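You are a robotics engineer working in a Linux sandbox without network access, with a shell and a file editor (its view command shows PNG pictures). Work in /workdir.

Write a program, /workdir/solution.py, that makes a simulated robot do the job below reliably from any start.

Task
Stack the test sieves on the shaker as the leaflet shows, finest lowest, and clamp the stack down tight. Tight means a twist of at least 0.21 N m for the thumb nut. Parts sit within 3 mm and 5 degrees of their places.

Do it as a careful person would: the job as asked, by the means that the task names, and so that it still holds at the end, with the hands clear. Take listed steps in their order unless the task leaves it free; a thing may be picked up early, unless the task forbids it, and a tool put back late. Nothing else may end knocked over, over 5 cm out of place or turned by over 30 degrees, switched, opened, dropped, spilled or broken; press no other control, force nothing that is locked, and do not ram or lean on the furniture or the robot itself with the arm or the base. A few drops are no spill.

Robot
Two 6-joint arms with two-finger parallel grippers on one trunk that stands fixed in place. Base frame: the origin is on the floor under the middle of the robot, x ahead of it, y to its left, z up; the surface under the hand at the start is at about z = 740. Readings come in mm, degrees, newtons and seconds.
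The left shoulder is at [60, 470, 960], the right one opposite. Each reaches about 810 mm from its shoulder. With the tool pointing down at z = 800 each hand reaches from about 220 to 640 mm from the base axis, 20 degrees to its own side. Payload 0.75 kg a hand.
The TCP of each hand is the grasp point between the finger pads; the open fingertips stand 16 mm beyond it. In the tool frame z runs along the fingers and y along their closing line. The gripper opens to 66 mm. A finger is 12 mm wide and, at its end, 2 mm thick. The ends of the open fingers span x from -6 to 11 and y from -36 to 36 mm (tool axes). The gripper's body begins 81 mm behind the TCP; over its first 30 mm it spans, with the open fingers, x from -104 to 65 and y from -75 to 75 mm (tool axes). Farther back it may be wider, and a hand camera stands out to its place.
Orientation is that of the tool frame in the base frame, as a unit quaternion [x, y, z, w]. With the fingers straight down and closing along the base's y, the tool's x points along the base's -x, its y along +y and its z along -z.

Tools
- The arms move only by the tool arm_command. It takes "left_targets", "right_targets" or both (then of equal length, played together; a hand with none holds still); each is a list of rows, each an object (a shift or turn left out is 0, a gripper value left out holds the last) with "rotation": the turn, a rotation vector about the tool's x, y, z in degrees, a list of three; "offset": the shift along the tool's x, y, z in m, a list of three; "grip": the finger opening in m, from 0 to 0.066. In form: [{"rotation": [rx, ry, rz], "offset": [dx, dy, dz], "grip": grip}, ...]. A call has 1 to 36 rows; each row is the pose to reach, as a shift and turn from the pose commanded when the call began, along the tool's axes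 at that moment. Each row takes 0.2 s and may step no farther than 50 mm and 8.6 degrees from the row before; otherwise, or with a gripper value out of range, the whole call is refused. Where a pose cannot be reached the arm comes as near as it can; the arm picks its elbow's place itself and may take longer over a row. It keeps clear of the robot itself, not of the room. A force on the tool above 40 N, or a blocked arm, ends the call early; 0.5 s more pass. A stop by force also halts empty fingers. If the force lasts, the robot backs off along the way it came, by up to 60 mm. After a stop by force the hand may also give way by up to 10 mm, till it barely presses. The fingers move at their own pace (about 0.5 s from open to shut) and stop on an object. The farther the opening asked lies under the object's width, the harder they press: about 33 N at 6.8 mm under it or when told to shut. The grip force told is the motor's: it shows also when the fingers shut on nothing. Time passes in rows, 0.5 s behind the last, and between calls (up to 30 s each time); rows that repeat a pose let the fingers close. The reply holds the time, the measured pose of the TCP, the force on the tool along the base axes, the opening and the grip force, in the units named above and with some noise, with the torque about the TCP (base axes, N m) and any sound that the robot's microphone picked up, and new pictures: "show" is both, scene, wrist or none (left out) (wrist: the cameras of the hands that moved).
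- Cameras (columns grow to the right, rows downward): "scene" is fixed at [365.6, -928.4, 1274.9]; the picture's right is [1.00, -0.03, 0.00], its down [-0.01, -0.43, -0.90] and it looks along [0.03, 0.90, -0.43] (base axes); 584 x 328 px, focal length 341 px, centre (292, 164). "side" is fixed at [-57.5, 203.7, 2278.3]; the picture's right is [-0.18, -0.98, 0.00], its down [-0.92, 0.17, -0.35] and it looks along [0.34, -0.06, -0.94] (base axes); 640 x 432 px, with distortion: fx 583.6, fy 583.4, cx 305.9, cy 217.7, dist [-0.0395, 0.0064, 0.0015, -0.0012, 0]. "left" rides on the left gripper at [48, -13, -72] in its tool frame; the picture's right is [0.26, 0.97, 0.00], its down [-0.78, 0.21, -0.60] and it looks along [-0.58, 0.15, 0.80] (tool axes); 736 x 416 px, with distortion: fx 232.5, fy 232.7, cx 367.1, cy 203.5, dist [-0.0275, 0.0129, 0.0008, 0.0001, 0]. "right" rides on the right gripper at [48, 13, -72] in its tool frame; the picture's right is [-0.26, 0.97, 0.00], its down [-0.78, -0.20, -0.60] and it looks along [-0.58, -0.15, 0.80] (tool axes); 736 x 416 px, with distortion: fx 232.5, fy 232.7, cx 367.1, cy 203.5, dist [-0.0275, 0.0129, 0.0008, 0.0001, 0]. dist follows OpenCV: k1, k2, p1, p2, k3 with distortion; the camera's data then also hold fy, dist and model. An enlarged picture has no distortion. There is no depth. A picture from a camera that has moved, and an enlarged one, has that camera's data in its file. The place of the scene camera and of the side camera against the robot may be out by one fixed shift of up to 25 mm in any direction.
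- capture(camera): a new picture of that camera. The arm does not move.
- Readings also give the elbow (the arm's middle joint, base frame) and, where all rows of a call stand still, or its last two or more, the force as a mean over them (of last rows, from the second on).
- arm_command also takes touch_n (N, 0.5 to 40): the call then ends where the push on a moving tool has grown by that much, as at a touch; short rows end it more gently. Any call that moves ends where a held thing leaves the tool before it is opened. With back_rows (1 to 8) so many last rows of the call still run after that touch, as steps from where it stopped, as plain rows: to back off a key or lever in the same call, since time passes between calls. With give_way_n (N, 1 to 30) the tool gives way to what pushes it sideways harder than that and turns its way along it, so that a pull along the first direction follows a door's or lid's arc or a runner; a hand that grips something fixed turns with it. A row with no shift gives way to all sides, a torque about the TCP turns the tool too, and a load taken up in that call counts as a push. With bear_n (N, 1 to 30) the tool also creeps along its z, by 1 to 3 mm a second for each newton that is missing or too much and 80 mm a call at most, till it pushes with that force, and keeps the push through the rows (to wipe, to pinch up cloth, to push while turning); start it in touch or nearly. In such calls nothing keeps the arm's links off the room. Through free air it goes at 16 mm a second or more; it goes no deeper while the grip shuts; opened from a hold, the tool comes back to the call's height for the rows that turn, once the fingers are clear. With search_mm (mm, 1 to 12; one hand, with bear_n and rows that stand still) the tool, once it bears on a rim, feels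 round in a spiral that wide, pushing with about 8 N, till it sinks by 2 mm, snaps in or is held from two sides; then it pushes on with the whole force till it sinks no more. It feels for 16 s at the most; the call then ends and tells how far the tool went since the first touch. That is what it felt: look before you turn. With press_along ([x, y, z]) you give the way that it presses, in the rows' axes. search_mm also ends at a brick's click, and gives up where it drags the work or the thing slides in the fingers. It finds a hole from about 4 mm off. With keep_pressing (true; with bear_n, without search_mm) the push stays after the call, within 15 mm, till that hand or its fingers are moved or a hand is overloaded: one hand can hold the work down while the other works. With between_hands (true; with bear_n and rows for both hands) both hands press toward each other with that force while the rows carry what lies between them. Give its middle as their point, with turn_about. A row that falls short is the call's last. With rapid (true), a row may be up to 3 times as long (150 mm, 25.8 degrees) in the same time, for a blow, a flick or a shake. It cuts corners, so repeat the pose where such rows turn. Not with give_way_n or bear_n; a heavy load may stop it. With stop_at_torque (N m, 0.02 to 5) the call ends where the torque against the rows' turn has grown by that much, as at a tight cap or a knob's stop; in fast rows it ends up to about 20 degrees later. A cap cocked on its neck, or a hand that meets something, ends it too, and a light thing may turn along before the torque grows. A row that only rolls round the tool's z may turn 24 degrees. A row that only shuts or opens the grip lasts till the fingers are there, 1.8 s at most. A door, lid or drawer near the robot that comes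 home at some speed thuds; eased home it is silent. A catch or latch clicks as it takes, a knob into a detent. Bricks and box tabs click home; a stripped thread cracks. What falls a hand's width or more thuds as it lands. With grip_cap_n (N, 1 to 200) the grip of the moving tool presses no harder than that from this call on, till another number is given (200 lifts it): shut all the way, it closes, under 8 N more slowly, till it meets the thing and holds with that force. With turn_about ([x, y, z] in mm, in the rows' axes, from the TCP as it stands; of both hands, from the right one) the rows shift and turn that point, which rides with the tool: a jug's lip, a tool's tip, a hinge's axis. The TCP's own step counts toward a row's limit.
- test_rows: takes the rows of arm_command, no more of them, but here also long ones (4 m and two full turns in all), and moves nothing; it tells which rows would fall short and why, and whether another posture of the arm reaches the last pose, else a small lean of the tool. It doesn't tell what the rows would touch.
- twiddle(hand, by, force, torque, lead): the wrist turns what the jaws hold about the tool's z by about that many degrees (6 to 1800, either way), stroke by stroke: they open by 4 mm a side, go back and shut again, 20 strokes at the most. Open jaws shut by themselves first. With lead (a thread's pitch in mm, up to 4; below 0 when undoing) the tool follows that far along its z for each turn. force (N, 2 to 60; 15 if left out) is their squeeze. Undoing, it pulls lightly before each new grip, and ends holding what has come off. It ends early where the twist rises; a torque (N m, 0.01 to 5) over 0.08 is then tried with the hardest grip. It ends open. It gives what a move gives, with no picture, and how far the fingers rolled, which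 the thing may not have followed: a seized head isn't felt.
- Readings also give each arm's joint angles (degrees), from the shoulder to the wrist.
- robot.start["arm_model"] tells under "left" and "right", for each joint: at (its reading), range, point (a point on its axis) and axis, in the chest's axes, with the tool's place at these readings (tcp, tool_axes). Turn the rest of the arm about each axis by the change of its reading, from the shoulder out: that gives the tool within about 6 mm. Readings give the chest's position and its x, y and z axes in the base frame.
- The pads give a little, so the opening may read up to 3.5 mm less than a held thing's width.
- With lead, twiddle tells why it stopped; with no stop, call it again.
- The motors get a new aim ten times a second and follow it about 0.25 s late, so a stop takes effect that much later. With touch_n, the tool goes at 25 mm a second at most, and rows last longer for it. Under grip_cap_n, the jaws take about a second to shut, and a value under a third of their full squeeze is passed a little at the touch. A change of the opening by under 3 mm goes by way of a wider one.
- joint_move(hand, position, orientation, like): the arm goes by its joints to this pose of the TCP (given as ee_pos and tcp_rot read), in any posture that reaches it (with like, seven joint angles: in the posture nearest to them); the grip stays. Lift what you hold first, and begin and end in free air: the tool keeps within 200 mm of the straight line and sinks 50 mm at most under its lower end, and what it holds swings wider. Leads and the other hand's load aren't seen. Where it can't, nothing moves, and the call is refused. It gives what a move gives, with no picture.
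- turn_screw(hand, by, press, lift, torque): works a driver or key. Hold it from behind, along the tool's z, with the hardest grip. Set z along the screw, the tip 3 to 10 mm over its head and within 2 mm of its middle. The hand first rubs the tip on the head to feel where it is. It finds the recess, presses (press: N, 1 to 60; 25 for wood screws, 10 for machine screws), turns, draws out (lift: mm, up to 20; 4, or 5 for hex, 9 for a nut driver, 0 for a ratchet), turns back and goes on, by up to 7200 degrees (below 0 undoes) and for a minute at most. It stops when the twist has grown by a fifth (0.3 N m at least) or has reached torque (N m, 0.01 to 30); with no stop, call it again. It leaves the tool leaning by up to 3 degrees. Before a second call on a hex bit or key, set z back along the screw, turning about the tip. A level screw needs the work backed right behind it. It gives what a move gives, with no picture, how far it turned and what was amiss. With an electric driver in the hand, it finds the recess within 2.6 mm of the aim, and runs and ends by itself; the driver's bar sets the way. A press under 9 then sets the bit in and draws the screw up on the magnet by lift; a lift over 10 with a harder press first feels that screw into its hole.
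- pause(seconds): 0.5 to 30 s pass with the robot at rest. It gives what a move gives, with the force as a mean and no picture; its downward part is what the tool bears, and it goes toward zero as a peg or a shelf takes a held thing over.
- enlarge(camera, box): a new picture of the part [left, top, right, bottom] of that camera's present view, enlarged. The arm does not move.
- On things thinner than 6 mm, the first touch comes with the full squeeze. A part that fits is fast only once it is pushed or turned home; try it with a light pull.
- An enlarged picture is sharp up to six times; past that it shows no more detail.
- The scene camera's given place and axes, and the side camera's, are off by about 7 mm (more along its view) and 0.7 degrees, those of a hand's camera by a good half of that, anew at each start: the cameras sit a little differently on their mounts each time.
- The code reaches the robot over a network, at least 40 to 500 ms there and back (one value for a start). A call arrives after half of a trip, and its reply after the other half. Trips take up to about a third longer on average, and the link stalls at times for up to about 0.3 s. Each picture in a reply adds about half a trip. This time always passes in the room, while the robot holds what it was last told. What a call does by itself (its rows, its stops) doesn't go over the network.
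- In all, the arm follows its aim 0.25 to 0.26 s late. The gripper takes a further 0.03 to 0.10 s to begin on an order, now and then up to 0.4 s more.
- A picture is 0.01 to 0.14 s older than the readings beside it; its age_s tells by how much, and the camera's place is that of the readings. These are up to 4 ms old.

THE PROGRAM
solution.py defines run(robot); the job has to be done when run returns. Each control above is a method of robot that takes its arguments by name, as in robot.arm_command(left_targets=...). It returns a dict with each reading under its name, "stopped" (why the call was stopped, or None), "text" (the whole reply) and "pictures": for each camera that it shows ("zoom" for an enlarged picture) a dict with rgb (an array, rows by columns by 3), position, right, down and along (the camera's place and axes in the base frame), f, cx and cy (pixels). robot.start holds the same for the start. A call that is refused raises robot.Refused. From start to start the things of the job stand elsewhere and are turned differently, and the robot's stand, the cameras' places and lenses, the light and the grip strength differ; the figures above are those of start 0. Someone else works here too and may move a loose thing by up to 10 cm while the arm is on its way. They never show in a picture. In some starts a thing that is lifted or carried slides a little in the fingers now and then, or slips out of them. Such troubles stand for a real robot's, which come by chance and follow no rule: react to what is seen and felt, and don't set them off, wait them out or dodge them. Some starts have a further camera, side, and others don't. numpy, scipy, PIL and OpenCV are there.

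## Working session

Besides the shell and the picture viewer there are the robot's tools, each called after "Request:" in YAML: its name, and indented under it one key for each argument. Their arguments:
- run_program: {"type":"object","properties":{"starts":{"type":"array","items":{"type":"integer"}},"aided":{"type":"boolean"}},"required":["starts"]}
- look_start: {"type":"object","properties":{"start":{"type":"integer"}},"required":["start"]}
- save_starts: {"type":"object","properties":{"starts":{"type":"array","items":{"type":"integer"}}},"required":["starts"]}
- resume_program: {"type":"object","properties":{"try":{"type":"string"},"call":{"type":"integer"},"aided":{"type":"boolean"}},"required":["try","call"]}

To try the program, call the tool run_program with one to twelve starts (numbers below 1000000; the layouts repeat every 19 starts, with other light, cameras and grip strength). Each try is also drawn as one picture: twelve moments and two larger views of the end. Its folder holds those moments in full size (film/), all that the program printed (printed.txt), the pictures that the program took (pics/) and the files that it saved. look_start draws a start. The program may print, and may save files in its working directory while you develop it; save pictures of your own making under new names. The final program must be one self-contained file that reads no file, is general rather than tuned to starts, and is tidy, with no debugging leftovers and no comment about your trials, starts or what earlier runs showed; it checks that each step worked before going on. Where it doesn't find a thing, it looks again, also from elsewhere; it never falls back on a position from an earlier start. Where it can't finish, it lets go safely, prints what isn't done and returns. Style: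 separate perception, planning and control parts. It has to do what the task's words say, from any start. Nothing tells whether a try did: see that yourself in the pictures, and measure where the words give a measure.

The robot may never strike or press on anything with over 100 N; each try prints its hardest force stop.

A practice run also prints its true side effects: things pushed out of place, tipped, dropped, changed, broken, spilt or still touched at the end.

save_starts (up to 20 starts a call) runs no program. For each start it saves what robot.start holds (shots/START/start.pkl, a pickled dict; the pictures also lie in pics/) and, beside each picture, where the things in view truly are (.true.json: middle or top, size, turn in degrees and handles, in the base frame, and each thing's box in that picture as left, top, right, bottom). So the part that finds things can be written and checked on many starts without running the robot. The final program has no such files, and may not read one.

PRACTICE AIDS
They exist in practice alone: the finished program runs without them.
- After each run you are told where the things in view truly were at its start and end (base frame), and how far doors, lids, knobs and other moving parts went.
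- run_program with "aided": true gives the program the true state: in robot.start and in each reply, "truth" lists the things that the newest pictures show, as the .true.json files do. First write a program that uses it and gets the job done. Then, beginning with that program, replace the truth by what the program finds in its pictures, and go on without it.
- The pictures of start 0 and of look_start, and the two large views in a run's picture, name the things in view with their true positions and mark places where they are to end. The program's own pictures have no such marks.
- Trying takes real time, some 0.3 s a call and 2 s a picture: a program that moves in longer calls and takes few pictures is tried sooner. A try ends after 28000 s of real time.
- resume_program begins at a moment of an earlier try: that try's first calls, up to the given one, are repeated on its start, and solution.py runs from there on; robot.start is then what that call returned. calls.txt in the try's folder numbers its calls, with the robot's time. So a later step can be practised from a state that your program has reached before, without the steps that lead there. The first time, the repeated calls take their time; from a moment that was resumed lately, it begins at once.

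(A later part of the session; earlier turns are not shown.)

```bash
cd /workdir; cat src/f_plan.py
```

```text
# ---------------------------------------------------------------- planning

def box_points(low, high, spacing):
    """Points on the faces of a box."""
    axes = [np.linspace(a, b, 2 + int((b - a) / spacing)) for a, b in zip(low, high)]
    points = np.stack(np.meshgrid(*axes), -1).reshape(-1, 3)
    return points[((points == low) | (points == high)).any(1)]


def gripper_points(opening):
    """Points on the gripper, in the tool frame."""
    points = [box_points((-30, -75, -105), (30, 75, -81), 9), box_points((-104, -22, -150), (-30, 22, -108), 9),
              box_points((40, -25, -92), (66, 25, -68), 9), box_points((-38, -45, -215), (38, 45, -105), 16)]
    for rise, side in itertools.product(np.arange(0, 95, 6.0), (-1, 1)):
        y = sorted(side * (opening / 2 + np.array([0, Fingers.thickness + 0.47 * rise])))
        points.append(box_points((max(-30, Fingers.far - 0.38 * rise), y[0], Fingers.tip - rise),
                                 (min(30, Fingers.near + 0.33 * rise), y[1], Fingers.tip - rise), 9))
    return np.unique(np.vstack(points), axis=0)


def span(a, b):
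    """About how far the hand goes between two postures."""
    return norm((a - b) * (450, 400, 300, 150, 150, 60))


def low_tracks(start, end):
    """Tracks that curve low over the table and rise beside the higher end, and the share of a turn done along them."""
    if start[2] > end[2]:
        tracks, shares = low_tracks(end, start)
        return tracks[:, ::-1], 1 - shares[::-1]
    feet = [end] + [end + reach * toward(side * DEG) for reach in (70, 125, 160) for side in range(60, 301, 20)]
    share, tracks = np.linspace(0, 1, 32)[:, None], []
    for foot, height, bulge in itertools.product(feet, (46, 70), (0, -50, 50, -100, 100, -170, 170)):
        a, b = (np.r_[point[:2], TABLE_Z + height] for point in (start, foot))
        across = np.cross((0, 0, 1), b - a) / (norm(b - a) + 1e-6)
        tracks.append(np.r_[np.linspace(start, a, 3)[:-1], a + share * (b - a) + bulge * np.sin(math.pi * share) * across,
                            np.linspace(b, foot, 9)[1:], np.linspace(foot, end, 11)[1:]])
    return np.array(tracks), np.clip((np.arange(len(tracks[0])) - 2) / 35, 0, 1)


class Grip:
    """A way to hold a part: which hand, how it leans, and its spin about the part's upright axis."""

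    def __init__(self, hand, shape, twist, lean, spin):
        self.hand, self.shape, self.twist, self.lean, self.spin = hand, shape, twist, lean, spin
        self.style = hand, twist, lean

    def spun(self, spin):
        return Grip(self.hand, self.shape, self.twist, self.lean, spin)

    def tool(self, pose):
        """The tool's pose on a part at pose; the spin counts from the base's x.

        Leaning fingers grip higher, so that their lowest corner stays as high.
        """
        higher = shift(z=5 * (math.cos(self.lean) + abs(math.sin(self.lean)) - 1))
        return (pose @ turn_z(self.spin - heading(pose)) @ shift(*self.shape.pinch) @ higher
                @ tool_down(self.twist, self.lean) @ inv(Fingers.pinch))


class Move:
    """One pick and place: the grip, the turn on the way, and the spot on the table if it is only a stopover."""

    def __init__(self, cost, grip, turn, spot=None):
        self.cost, self.grip, self.turn, self.spot = cost, grip, turn, spot


class Planner:
    SPINS = np.arange(24) * 15 * DEG
    WIDE, ROOMY, FRONT = 30.0, 12.0, 245.0
    BEAM = block((-500, -2000, 0), (176, 2000, 865))
    STACKED = [prism(Sieve.radius, 0, 155), block((-12, -95, 172), (12, 95, 204))]

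    def __init__(self, belief):
        self.belief, self.bodies = belief, belief.bodies
        self.clouds, self.reserved, self.shunned, self.occupied, self.backdrop, self.busy = {}, [], [], [], None, None

    @contextmanager
    def minding(self, hand):
        """Plans made inside keep clear of this arm, where it is now."""
        self.busy = hand
        try:
            yield
        finally:
            self.busy = None

    def shun(self, hand, tool):
        """Makes a pose that led to trouble dearer, so that the next try goes another way."""
        self.shunned.append((hand, tool))

    def fence(self):
        """The leaflet leans back behind the parts on the left: marks that space as one to stay out of."""
        x, y = self.bodies["shaker"].pose[:2, 3]
        back = max([x + 120] + [body.pose[0, 3] + min(body.shape.radius, 40) for body in self.belief.known()
                               if body.pose[1, 3] > y + 60]) + 25 - x
        slope = 28 * DEG
        self.backdrop = np.array([[-math.cos(slope), 0, math.sin(slope), back * math.cos(slope) + 45 * math.sin(slope)],
                                  [0, -1, 0, 0], [0, 0, 1, -225]])

    def gap(self, points, skip=()):
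        """How far these points stay from the things that stand about, up to WIDE."""
        least = self.WIDE
        for body in self.belief.known():
            if body.holder or body in skip:
                continue
            shaker = body.name == "shaker"
            local = carry(inv(body.pose), points[points[:, 2] < body.pose[2, 3] + (230 if shaker else 0) + 1.5 * self.WIDE])
            if shaker and len(local) and self.backdrop is not None:
                behind = distance_to(self.backdrop, local).min()
                least = min(least, max(behind, 18 + behind / 3))
            local = local[(abs(local[:, :2]) < body.shape.radius + self.WIDE).all(1)]
            if len(local):
                solids = body.shape.solids + (self.reserved if shaker else [])
                least = min(least, *(distance_to(solid, local).min() for solid in solids))
        return least

    def clearance(self, hand, q, opening, skip=(), table=False):
        """How far the hand, its forearm and its load stay from other things, and from the robot's beam."""
        size = 4 * math.ceil(opening / 4)
        if size not in self.clouds:
            self.clouds[size] = gripper_points(size)
        tool, frames = self.belief.tool(hand, q), self.belief.chains[hand].frames(q)
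        forearm = np.linspace(frames[2, :3, 3], frames[3, :3, 3], 24)
        side = 35 * frames[2, :3, 1]
        points = [carry(tool, self.clouds[size])] + [forearm + k * side - (0, 0, 40) for k in (-1, -0.5, 0, 0.5, 1)]
        for load in self.belief.known():
            if load.holder == hand:
                top = load.shape.stencil[::3, :3]
                points.append(carry(tool @ load.pose, np.r_[top, top * (1, 1, 0) - (0, 0, load.shape.height)]))
        points = np.vstack(points)
        gaps = [self.gap(points, skip), distance_to(self.BEAM, points).min(), points[:, 2].min() - TABLE_Z if table else self.WIDE]
        if self.busy == OTHER[hand]:
            gaps.append(cdist(points, self.belief.chains[self.busy].bones(self.belief.postures[self.busy])).min() - 90)
        return min(gaps)

    def cost(self, hand, tool, opening, skip=(), rises=(0, 30), least=4.0):
        """What it costs to stand at this pose and straight above it; infinite where that cannot be done."""
        chain, total = self.belief.chains[hand], 0.0
        if chain.too_far(tool):
            return math.inf
        postures = [self.belief.posture_for(hand, shift(z=rise) @ tool, 1) for rise in rises]
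        if min(map(chain.room, postures)) < 2.5 * DEG:
            return math.inf
        for q in postures:
            gap = self.clearance(hand, q, opening, skip=skip)
            if gap < least:
                return math.inf
            total += (max(0, 20 - gap) / 10) ** 2 + (max(0, 22 * DEG - chain.room(q, 12 * DEG)) / (10 * DEG)) ** 2 + 0.03 * q[5] ** 2
        return total / len(rises) + sum(4 for side, bad in self.shunned if side == hand and norm(bad[:3, 3] - tool[:3, 3]) < 55
                                        and norm(to_step(inv(bad) @ tool)[3:]) < 20 * DEG)

    def grips(self, shape, spins):
        return [Grip(hand, shape, twist, lean * DEG, spin)
                for hand, twist, lean, spin in itertools.product(HANDS, shape.twists, shape.leans, spins)]

    def grip_cost(self, body, grip, pose, rises=(0, 30)):
        blind = 2.0 if body.name not in RINGS and grip.lean < 0 else 0.0
        tool = grip.tool(pose)
        askew = (tool[2, 1] / 0.2) ** 2
        return self.cost(grip.hand, tool, grip.shape.opening, (body,), rises) + (grip.lean / (32 * DEG)) ** 2 + blind + askew

    def ranked(self, body, grips, pose, rises=(0, 30)):
        costs = [(self.grip_cost(body, grip, pose, rises), grip) for grip in grips]
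        return sorted((pair for pair in costs if pair[0] < math.inf), key=lambda pair: pair[0])

    def spins_on(self, body, pose):
        return heading(pose) + (np.array([0, math.pi]) if body.shape.period else self.SPINS)

    def seat_grips(self, body, seat):
        """The grips that can put a part into its seat, cheapest first."""
        return self.ranked(body, self.grips(body.shape, self.spins_on(body, seat)), seat, (0, body.shape.entry + 16))

    def spins_for(self, body, end_spin, end):
        """The spins at which to take a part so that it comes to lie as end does."""
        if body.shape.period or body.label_known:
            return end_spin - heading(end) + heading(body.pose) + np.array([0, math.pi])
        return self.SPINS

    def spots(self, body, effort):
        """Free places on the table round the shaker, with their crowding; effort says which come first."""
        x, y = self.bodies["shaker"].pose[:2, 3]
        radius = min(body.shape.radius, 60)
        disc = np.vstack([circle(r, TABLE_Z + 6, 16)[:, :3] for r in (radius, radius / 2, 1)])
        places = np.array(list(itertools.product(np.arange(-185, 70, 17) + x, np.arange(-340, 400, 17) + y)))
        gaps = np.array([self.gap(disc + (*place, 0), (body,)) for place in places])
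        order = 2.5 * (self.WIDE - gaps) + [effort(place) for place in places]
        order[gaps < 11] = math.inf
        for place in self.occupied:
            order[norm(places - place, axis=1) < 70] = math.inf
        while order.min() < math.inf:
            best = order.argmin()
            yield upright(*places[best], TABLE_Z + body.shape.height), ((self.WIDE - gaps[best]) / 15) ** 2
            order[norm(places - places[best], axis=1) < 40] = math.inf

    def resting_place(self, hand, body):
        """A free place on the table, near by, where the hand can put down what it holds."""
        now = self.belief.place(body)
        for spot, _ in self.spots(body, lambda place: norm(place - now[:2, 3])):
            for turn in sorted(wrap(self.SPINS[::2]), key=abs):
                pose = spot @ turn_z(heading(now) + turn)
                if self.cost(hand, pose @ inv(body.pose), body.shape.opening) < 4:
                    return pose
        raise Trouble(f"no free place to put the {body.name} down")

    def move(self, body, seat, endings):
        """The next move toward the seat, if there is one; endings are the grips that work there, with their costs."""
        best, costs = Move(math.inf, None, 0), {}
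        for cost, ending in endings:
            for spin in self.spins_for(body, ending.spin, seat) if cost < best.cost else ():
                total = cost + self.kept_cost(costs, body, ending.spun(spin), body.pose)
                if total < best.cost:
                    best = Move(total, ending.spun(spin), ending.spin - spin)
        if endings and best.cost > endings[0][0] + 5:
            best = min(best, self.stopover(body, seat, endings), key=lambda move: move.cost)
        return best if best.grip else None

    def kept_cost(self, costs, body, grip, pose):
        key = grip.style, round(grip.spin / DEG) % 360
        if key not in costs:
            costs[key] = self.grip_cost(body, grip, pose)
        return costs[key]

    def lies(self, body, grips, pose, spot):
        """The cheapest move between pose and spot for each way that the part may lie at the spot."""
        best, costs = {}, {}
        for (cost, grip), spin in itertools.product(grips, self.SPINS):
            lie = round((heading(pose) + spin - grip.spin) / DEG) % 180 if body.shape.period or body.label_known else 0
            if body.shape.period and self.gap(carry(spot @ turn_z(lie * DEG), body.shape.stencil[::3, :3]), (body,)) < 14:
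                continue
            cost += self.kept_cost(costs, body, grip.spun(spin), spot)
            if cost < (best[lie].cost if lie in best else math.inf):
                best[lie] = Move(cost, grip, spin - grip.spin, spot)
        return best

    def stopover(self, body, seat, endings):
        """A move to a place on the table from which the part can be taken to its seat."""
        def varied(grips):
            styles = list(dict.fromkeys(grip.style for _, grip in grips))
            styles = [style for hand in HANDS for style in [style for style in styles if style[0] == hand][:5]]
            return [pair for pair in grips if pair[1].style in styles]

        best = Move(math.inf, None, 0)
        picks = varied(self.ranked(body, self.grips(body.shape, self.spins_on(body, body.pose)), body.pose))
        if not picks:
            return best
        shoulders = [self.belief.chains[grips[0][1].hand].shoulder[:2] for grips in (picks, endings)]
        spots = self.spots(body, lambda place: max(480, *(norm(place - shoulder) for shoulder in shoulders)))
        for tried, (spot, crowding) in enumerate(itertools.islice(spots, 30)):
            if best.grip and tried > 4:
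                break
            onward = self.lies(body, varied(endings), seat, spot)
            for lie, move in self.lies(body, picks if onward else [], body.pose, spot).items():
                move.cost += 1.5 + crowding + (onward[lie].cost if lie in onward else math.inf)
                best = min(best, move, key=lambda move: move.cost)
        return best

    def margin(self, grip, pose, skip):
        """The room for error in a grip on a part at pose: to the things around, or to the joints' limits."""
        chain, tool = self.belief.chains[grip.hand], grip.tool(pose)
        if chain.too_far(tool):
            return -math.inf
        q = self.belief.posture_for(grip.hand, tool, 1)
        room = 3.5 * chain.room(q) / DEG
        return room if room < -10 else min(room, self.clearance(grip.hand, q, grip.shape.opening, skip=skip))

    def handy(self, body, margin=ROOMY):
        """Whether a part can be gripped with this margin once the stack is built and the other parts are gone."""
        loose = [other for other in self.belief.known() if other.name != "shaker" and not other.placed]
        self.reserved = self.STACKED
        found = any(self.margin(grip, body.pose, loose) >= margin for grip in self.grips(body.shape, self.spins_on(body, body.pose)))
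        self.reserved = []
        return found

    def removal(self, body):
        """A move that takes a part to a free place at the front, if it can be gripped well where it is."""
        picks = [(cost, grip) for cost, grip in self.ranked(body, self.grips(body.shape, self.spins_on(body, body.pose)), body.pose)
                 if self.margin(grip, body.pose, (body,)) >= self.ROOMY][:8]
        if not picks:
            return None
        shoulder, front = self.belief.chains[picks[0][1].hand].shoulder[:2], self.bodies["shaker"].pose[0, 3]
        spots = self.spots(body, lambda place: max(480, norm(place - shoulder)) + 3 * max(0, place[0] - front))
        moves = [(move.cost + crowding, move) for spot, crowding in itertools.islice(spots, 5)
                 for move in self.lies(body, picks, body.pose, spot).values()]
        if not moves:
            raise Trouble(f"no free place for the {body.name}")
        return min(moves, key=lambda pair: pair[0])[1]

    def righting(self, nut):
        """The next move for a tumbled nut, and its shape after that; the move's turn is one of its frame, to come first.

        Fingers that lean one way as they take it, and the other way as they put it down, turn it by a quarter.
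        Where they cannot lean so, the nut is first taken to a place where they can.
        """
        def turners(shape, yaw):
            return [Grip(hand, shape, 0, lean * DEG, yaw + (lean > 0) * math.pi) for hand in HANDS for lean in shape.leans[:2]]

        pose, picks = nut.pose, {}
        for yaw in [heading(pose)] if nut.shape.period else self.SPINS:
            for cost, grip in self.ranked(nut, turners(nut.shape, yaw), pose):
                picks.setdefault(grip.style, []).append((cost, grip, yaw, nut.shape.righted, -grip.lean))
        picks = [min(options, key=lambda pick: pick[0]) for options in picks.values()]
        picks += [(cost + 10, grip, heading(pose), nut.shape, grip.lean)
                  for cost, grip in self.ranked(nut, self.grips(nut.shape, self.spins_on(nut, pose)), pose)[:2]]
        best = Move(math.inf, None, 0), None
        for tried, (spot, crowding) in enumerate(self.spots(nut, lambda place: norm(place - pose[:2, 3]) + 2 * max(0, 350 - place[0]))):
            if best[0].grip and tried > 3 or tried > 20:
                break
            for (cost, grip, yaw, shape, lean), turn in itertools.product(picks, wrap(self.SPINS[::2])):
                end = upright(*spot[:2, 3], TABLE_Z + shape.height, yaw + turn)
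                cost += 2 * crowding + abs(turn) / 2
                if cost < best[0].cost:
                    cost += self.grip_cost(nut, Grip(grip.hand, shape, 0, lean, grip.spin + turn), end)
                if cost < best[0].cost and isinstance(shape, TumbledNut):
                    cost += min(self.grip_cost(nut, onward, end) for onward in turners(shape, yaw + turn))
                if cost < best[0].cost:
                    best = Move(cost, grip, yaw - heading(pose), end), shape
        return best

    def hooking(self, ring):
        """The roomiest grip that hooks a far ring, if any does, and where it sets in, from the ring's middle."""
        def setting(grip, angles):
            side, swerve, lean = np.clip(angles, (-720, -Hook.swerve, -52), (720, Hook.swerve, 52)) * DEG
            grip, aside = Grip(grip.hand, Hook, grip.twist, lean, side + swerve), Hook.aside * toward(side)
            return max(self.margin(grip, shift(*ring.pose[:3, 3] + aside), (ring,)), -99), grip, aside

        seeds = [(grip, np.array([side, grip.spin, grip.lean]) / DEG) for side in self.SPINS
                 for grip in self.grips(Hook, (-Hook.swerve * DEG, Hook.swerve * DEG))]
        found = []
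        for grip, angles in sorted(seeds, key=lambda seed: -setting(*seed)[0])[:6]:
            simplex = angles - np.r_[np.zeros((1, 3)), np.diag((10, 8, 3) * np.sign(angles + 0.1))]
            found.append(setting(grip, minimize(lambda x: -setting(grip, x)[0], angles, method="Nelder-Mead",
                                                options={"initial_simplex": simplex, "maxfev": 80}).x))
        margin, grip, aside = max(found, key=lambda option: option[0])
        return grip if margin > 3 else None, aside

    def rake_grip(self, yoke):
        """The best grip for taking up the yoke as a rake."""
        def cost(grip):
            arc = Rake.arc(grip.tool(yoke.pose), yoke.pose @ turn_z(grip.spin - heading(yoke.pose)),
                           Rake.raised, Rake.raised_lean - grip.lean)
            return abs(grip.lean) + sum(self.cost(grip.hand, tool, Rake.opening, (yoke,)) for tool in arc[::4])

        grip = min(self.grips(Rake, self.spins_on(yoke, yoke.pose)), key=cost)
        if cost(grip) == math.inf:
            raise Trouble("the yoke cannot be taken by its end")
        return grip

    def raking(self, yoke, body, length=75.0):
        """The next pull with the held yoke that brings a part nearer: its course, the yoke's pitch and skew, and the way."""
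        hand, best = yoke.holder, (math.inf, None)
        inward = (self.belief.chains[hand].shoulder - body.pose[:3, 3]) * (1, 1, 0)
        rim = carry(body.pose, circle(body.shape.radius, 10 - body.shape.height, 24)[:, :3])
        for course in sorted(np.arange(48) * 7.5 * DEG, key=lambda course: -toward(course) @ inward)[:24]:
            way = length * toward(course)
            lane = self.gap(np.vstack([rim + share * way for share in np.linspace(0.2, 1, 6)]), (body,))
            effort = ((self.WIDE - lane) / 10) ** 2 - 6 * toward(course) @ inward / norm(inward)
            for pitch, skew in itertools.product(np.array([72, 64, 56, 48, 40]) * DEG, np.arange(-32, 33, 8) * DEG) if lane > 5 else ():
                total = effort + (skew / (24 * DEG)) ** 2 + (pitch / (16 * DEG) - 4) ** 2 / 2
                tool = Rake.behind(body, course, pitch, skew) @ inv(yoke.pose)
                for step in (0, 0, 0), (0, 0, 35), way / 2, way:
                    if total < best[0]:
                        total += self.cost(hand, shift(*step) @ tool, Yoke.width, (body,), (0,), 8)
                best = min(best, (total, (course, pitch, skew), way), key=lambda option: option[0])
        if best[1] is None:
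            raise Trouble(f"no free way to draw the {body.name} out")
        return best[1:]

    def sweep(self, nut):
        """The best way to turn a nut on its stud: grips that follow each other clockwise."""
        best, spins = (math.inf, None), np.arange(150, -151, -10) * DEG
        for hand, lean in itertools.product(HANDS, [lean for lean in Nut.leans if lean >= 0]):
            grips = [Grip(hand, nut.shape, 0, lean * DEG, spin) for spin in spins]
            costs = [self.cost(hand, grip.tool(nut.pose), Nut.opening, (nut,), (8, 0), 1) for grip in grips]
            runs = [(np.mean(costs[a:b]) + max(costs[a:b]) / 2 + 30 / (b - a - 1) + (lean / 32) ** 2, grips[a:b])
                    for a, b in itertools.combinations(range(len(spins) + 1), 2) if 5 < b - a < 20]
            best = min(best, *runs, key=lambda run: run[0])
        if best[1] is None:
            raise Trouble(f"no room to turn the {nut.name}")
        return best[1]

    def viewpoint(self, hand, target, opening, slant, distances, dislike):
        """A tool pose for a look at the target, and its cost.

        The line of sight slants by this angle from the fingers; dislike gives a cost for the eye's place.
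        """
        x, y, _ = target - self.belief.chains[hand].shoulder
        ahead, mount, best = math.atan2(y, x), self.belief.mount(hand), (math.inf, None)
        for (far, distance), lean, swing in itertools.product(enumerate(distances), (22, 8, 36), (0, -30, 30, -60, 60)):
            tool = tool_down(ahead + swing * DEG, lean * DEG)
            ray = (tool @ turn_y(-slant))[:3, 2]
            eye = target - distance * ray
            effort = 0.8 * far + abs(lean - 22) / 25 + abs(swing) / 100 + dislike(eye)
            if effort < best[0]:
                tool[:3, 3] = eye - (tool @ mount)[:3, 3]
                effort += self.cost(hand, tool, opening, rises=(0,), least=18)
                effort += (self.WIDE - self.gap(np.linspace(target - 60 * ray, eye, 30))) / 12
                best = min(best, (effort, tool), key=lambda pair: pair[0])
        return best

    def straight(self, hand, start, end):
        """Postures along the straight line between two tool poses, without the first."""
        step = to_step(inv(start) @ end)
        count = 1 + int(max(norm(step[:3]) / 15, norm(step[3:]) / (8 * DEG)))
        return [self.belief.posture_for(hand, blend(start, end, (i + 1) / count)) for i in range(count)]

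    def risk(self, hand, path, opening, floor, budget=math.inf):
        """What it costs to pass near things in these postures; infinite if nearer than floor, or beyond the joints' range."""
        chain, total = self.belief.chains[hand], 0.0
        least = min(1.5 * DEG, chain.room(self.belief.postures[hand]) - DEG)
        for q in path:
            gap = self.clearance(hand, q, opening, table=True) if chain.room(q) >= least else -math.inf
            total += max(0, 24 - gap) ** 2
            if gap < floor or total > budget:
                return math.inf
        return total

    def route(self, hand, goal, opening):
        """Postures that take the tool to goal well clear of everything, by way of one free pose near each end."""
        chain, start = self.belief.chains[hand], self.belief.tool(hand)
        end = self.belief.posture_for(hand, goal)
        if chain.room(end) < 1.5 * DEG:
            self.shun(hand, goal)
            raise Trouble("a pose is out of reach")
        ends = [self.clearance(hand, q, opening, table=True) for q in (self.belief.postures[hand], end)]
        floor = min(min(ends) - 1.5, 8)

        def ways_out(pose, gap):
            inward = (chain.shoulder - pose[:3, 3]) * (1, 1, 0)
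            inward /= norm(inward)
            high = max(0, 1045 - pose[2, 3])
            steps = [(0, 0, 40), (0, 0, 90), (-80, 0, 25), (-110, 0, 70), 50 * inward + (0, 0, 50), 130 * inward + (0, 0, 70),
                     40 * inward + (0, 0, high), 130 * inward + (0, 0, high), (-110, 0, high)]
            sidesteps = [100 * toward(angle) + (0, 0, 45) for angle in self.SPINS[::3]] if gap < self.WIDE else []
            found = [(0.0, [self.belief.posture_for(hand, pose)])]
            for step, detour in [(step, 0) for step in steps] + [(step, 250) for step in sidesteps]:
                path = found[0][1] + self.straight(hand, pose, shift(*step) @ pose)
                found.append((detour + norm(step) + self.risk(hand, path[1:], opening, min(gap - 1.5, 8)), path))
            return [way for way in found if way[0] < math.inf]

        options = sorted(((out + into + span(a[-1], b[-1]), a, b) for (out, a), (into, b)
                          in itertools.product(ways_out(start, ends[0]), ways_out(goal, ends[1]))), key=lambda way: way[0])
        best, path = math.inf, None
        for length, a, b in options:
            if length > best:
                break
            middle = list(np.linspace(a[-1], b[-1], 2 + int(span(a[-1], b[-1]) / 15))[1:])
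            length += self.risk(hand, middle, opening, floor, best - length)
            if length < best:
                best, path = length, a[1:] + middle + b[-2::-1]
        if path is None:
            self.shun(hand, start)
            self.shun(hand, goal)
            raise Trouble("no free way for the arm")
        load = next((body for body in self.belief.known() if body.holder == hand), None)
        return self.carriage(load, path, opening, floor) if load else path

    def hazard(self, load, tracks):
        """The length of tracks for a load's underside, counted more where it would fall far, or onto something."""
        ground = tracks.reshape(-1, 3) * (1, 1, 0) + (0, 0, TABLE_Z + 4)
        aside = np.min([distance_to(solid, carry(inv(body.pose), ground)) for body in self.belief.known()
                        if not body.holder and not body.placed for solid in body.shape.solids] + [ground[:, 0] - self.FRONT], 0)
        over = np.clip((min(load.shape.radius, 40) + 12 - aside) / 16, 0, 1).reshape(tracks.shape[:2])
        weight = 1 + (tracks[..., 2] - TABLE_Z) * (0.006 + 0.06 * over)
        return (weight[:, 1:] * norm(np.diff(tracks, axis=1), axis=2)).sum(1)

    def carriage(self, load, plain, opening, floor):
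        """A way to carry a load low and over bare table, if there is a safer one than the plain way."""
        hand, base = load.holder, carry(load.pose, np.array([0, 0, -load.shape.height]))
        first = self.belief.postures[hand]
        track = np.array([carry(self.belief.tool(hand, q), base) for q in [first] + plain])
        best, path = self.hazard(load, track[None])[0] + self.risk(hand, plain, opening, floor), plain
        tracks, shares = low_tracks(track[0], track[-1])
        tools = [self.belief.tool(hand, first + share * (plain[-1] - first)) for share in shares]
        hazards = self.hazard(load, tracks)
        for i in hazards.argsort():
            if hazards[i] > best:
                break
            poses = [shift(*point - carry(tool, base)) @ tool for point, tool in zip(tracks[i], tools)]
            poses = [pose for before, pose in zip(poses, poses[1:]) if abs(pose - before).max() > 1e-6]
            for stride in (7, 1):
                cost = hazards[i] + self.risk(hand, (self.belief.posture_for(hand, pose, 1) for pose in poses[::-stride]),
                                              opening, floor, best - hazards[i])
                if cost > best:
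                    break
            else:
                postures = [self.belief.posture_for(hand, pose) for pose in poses]
                if abs(np.diff(postures, axis=0)).max() < 25 * DEG:
                    best, path = cost, postures
        return path
```

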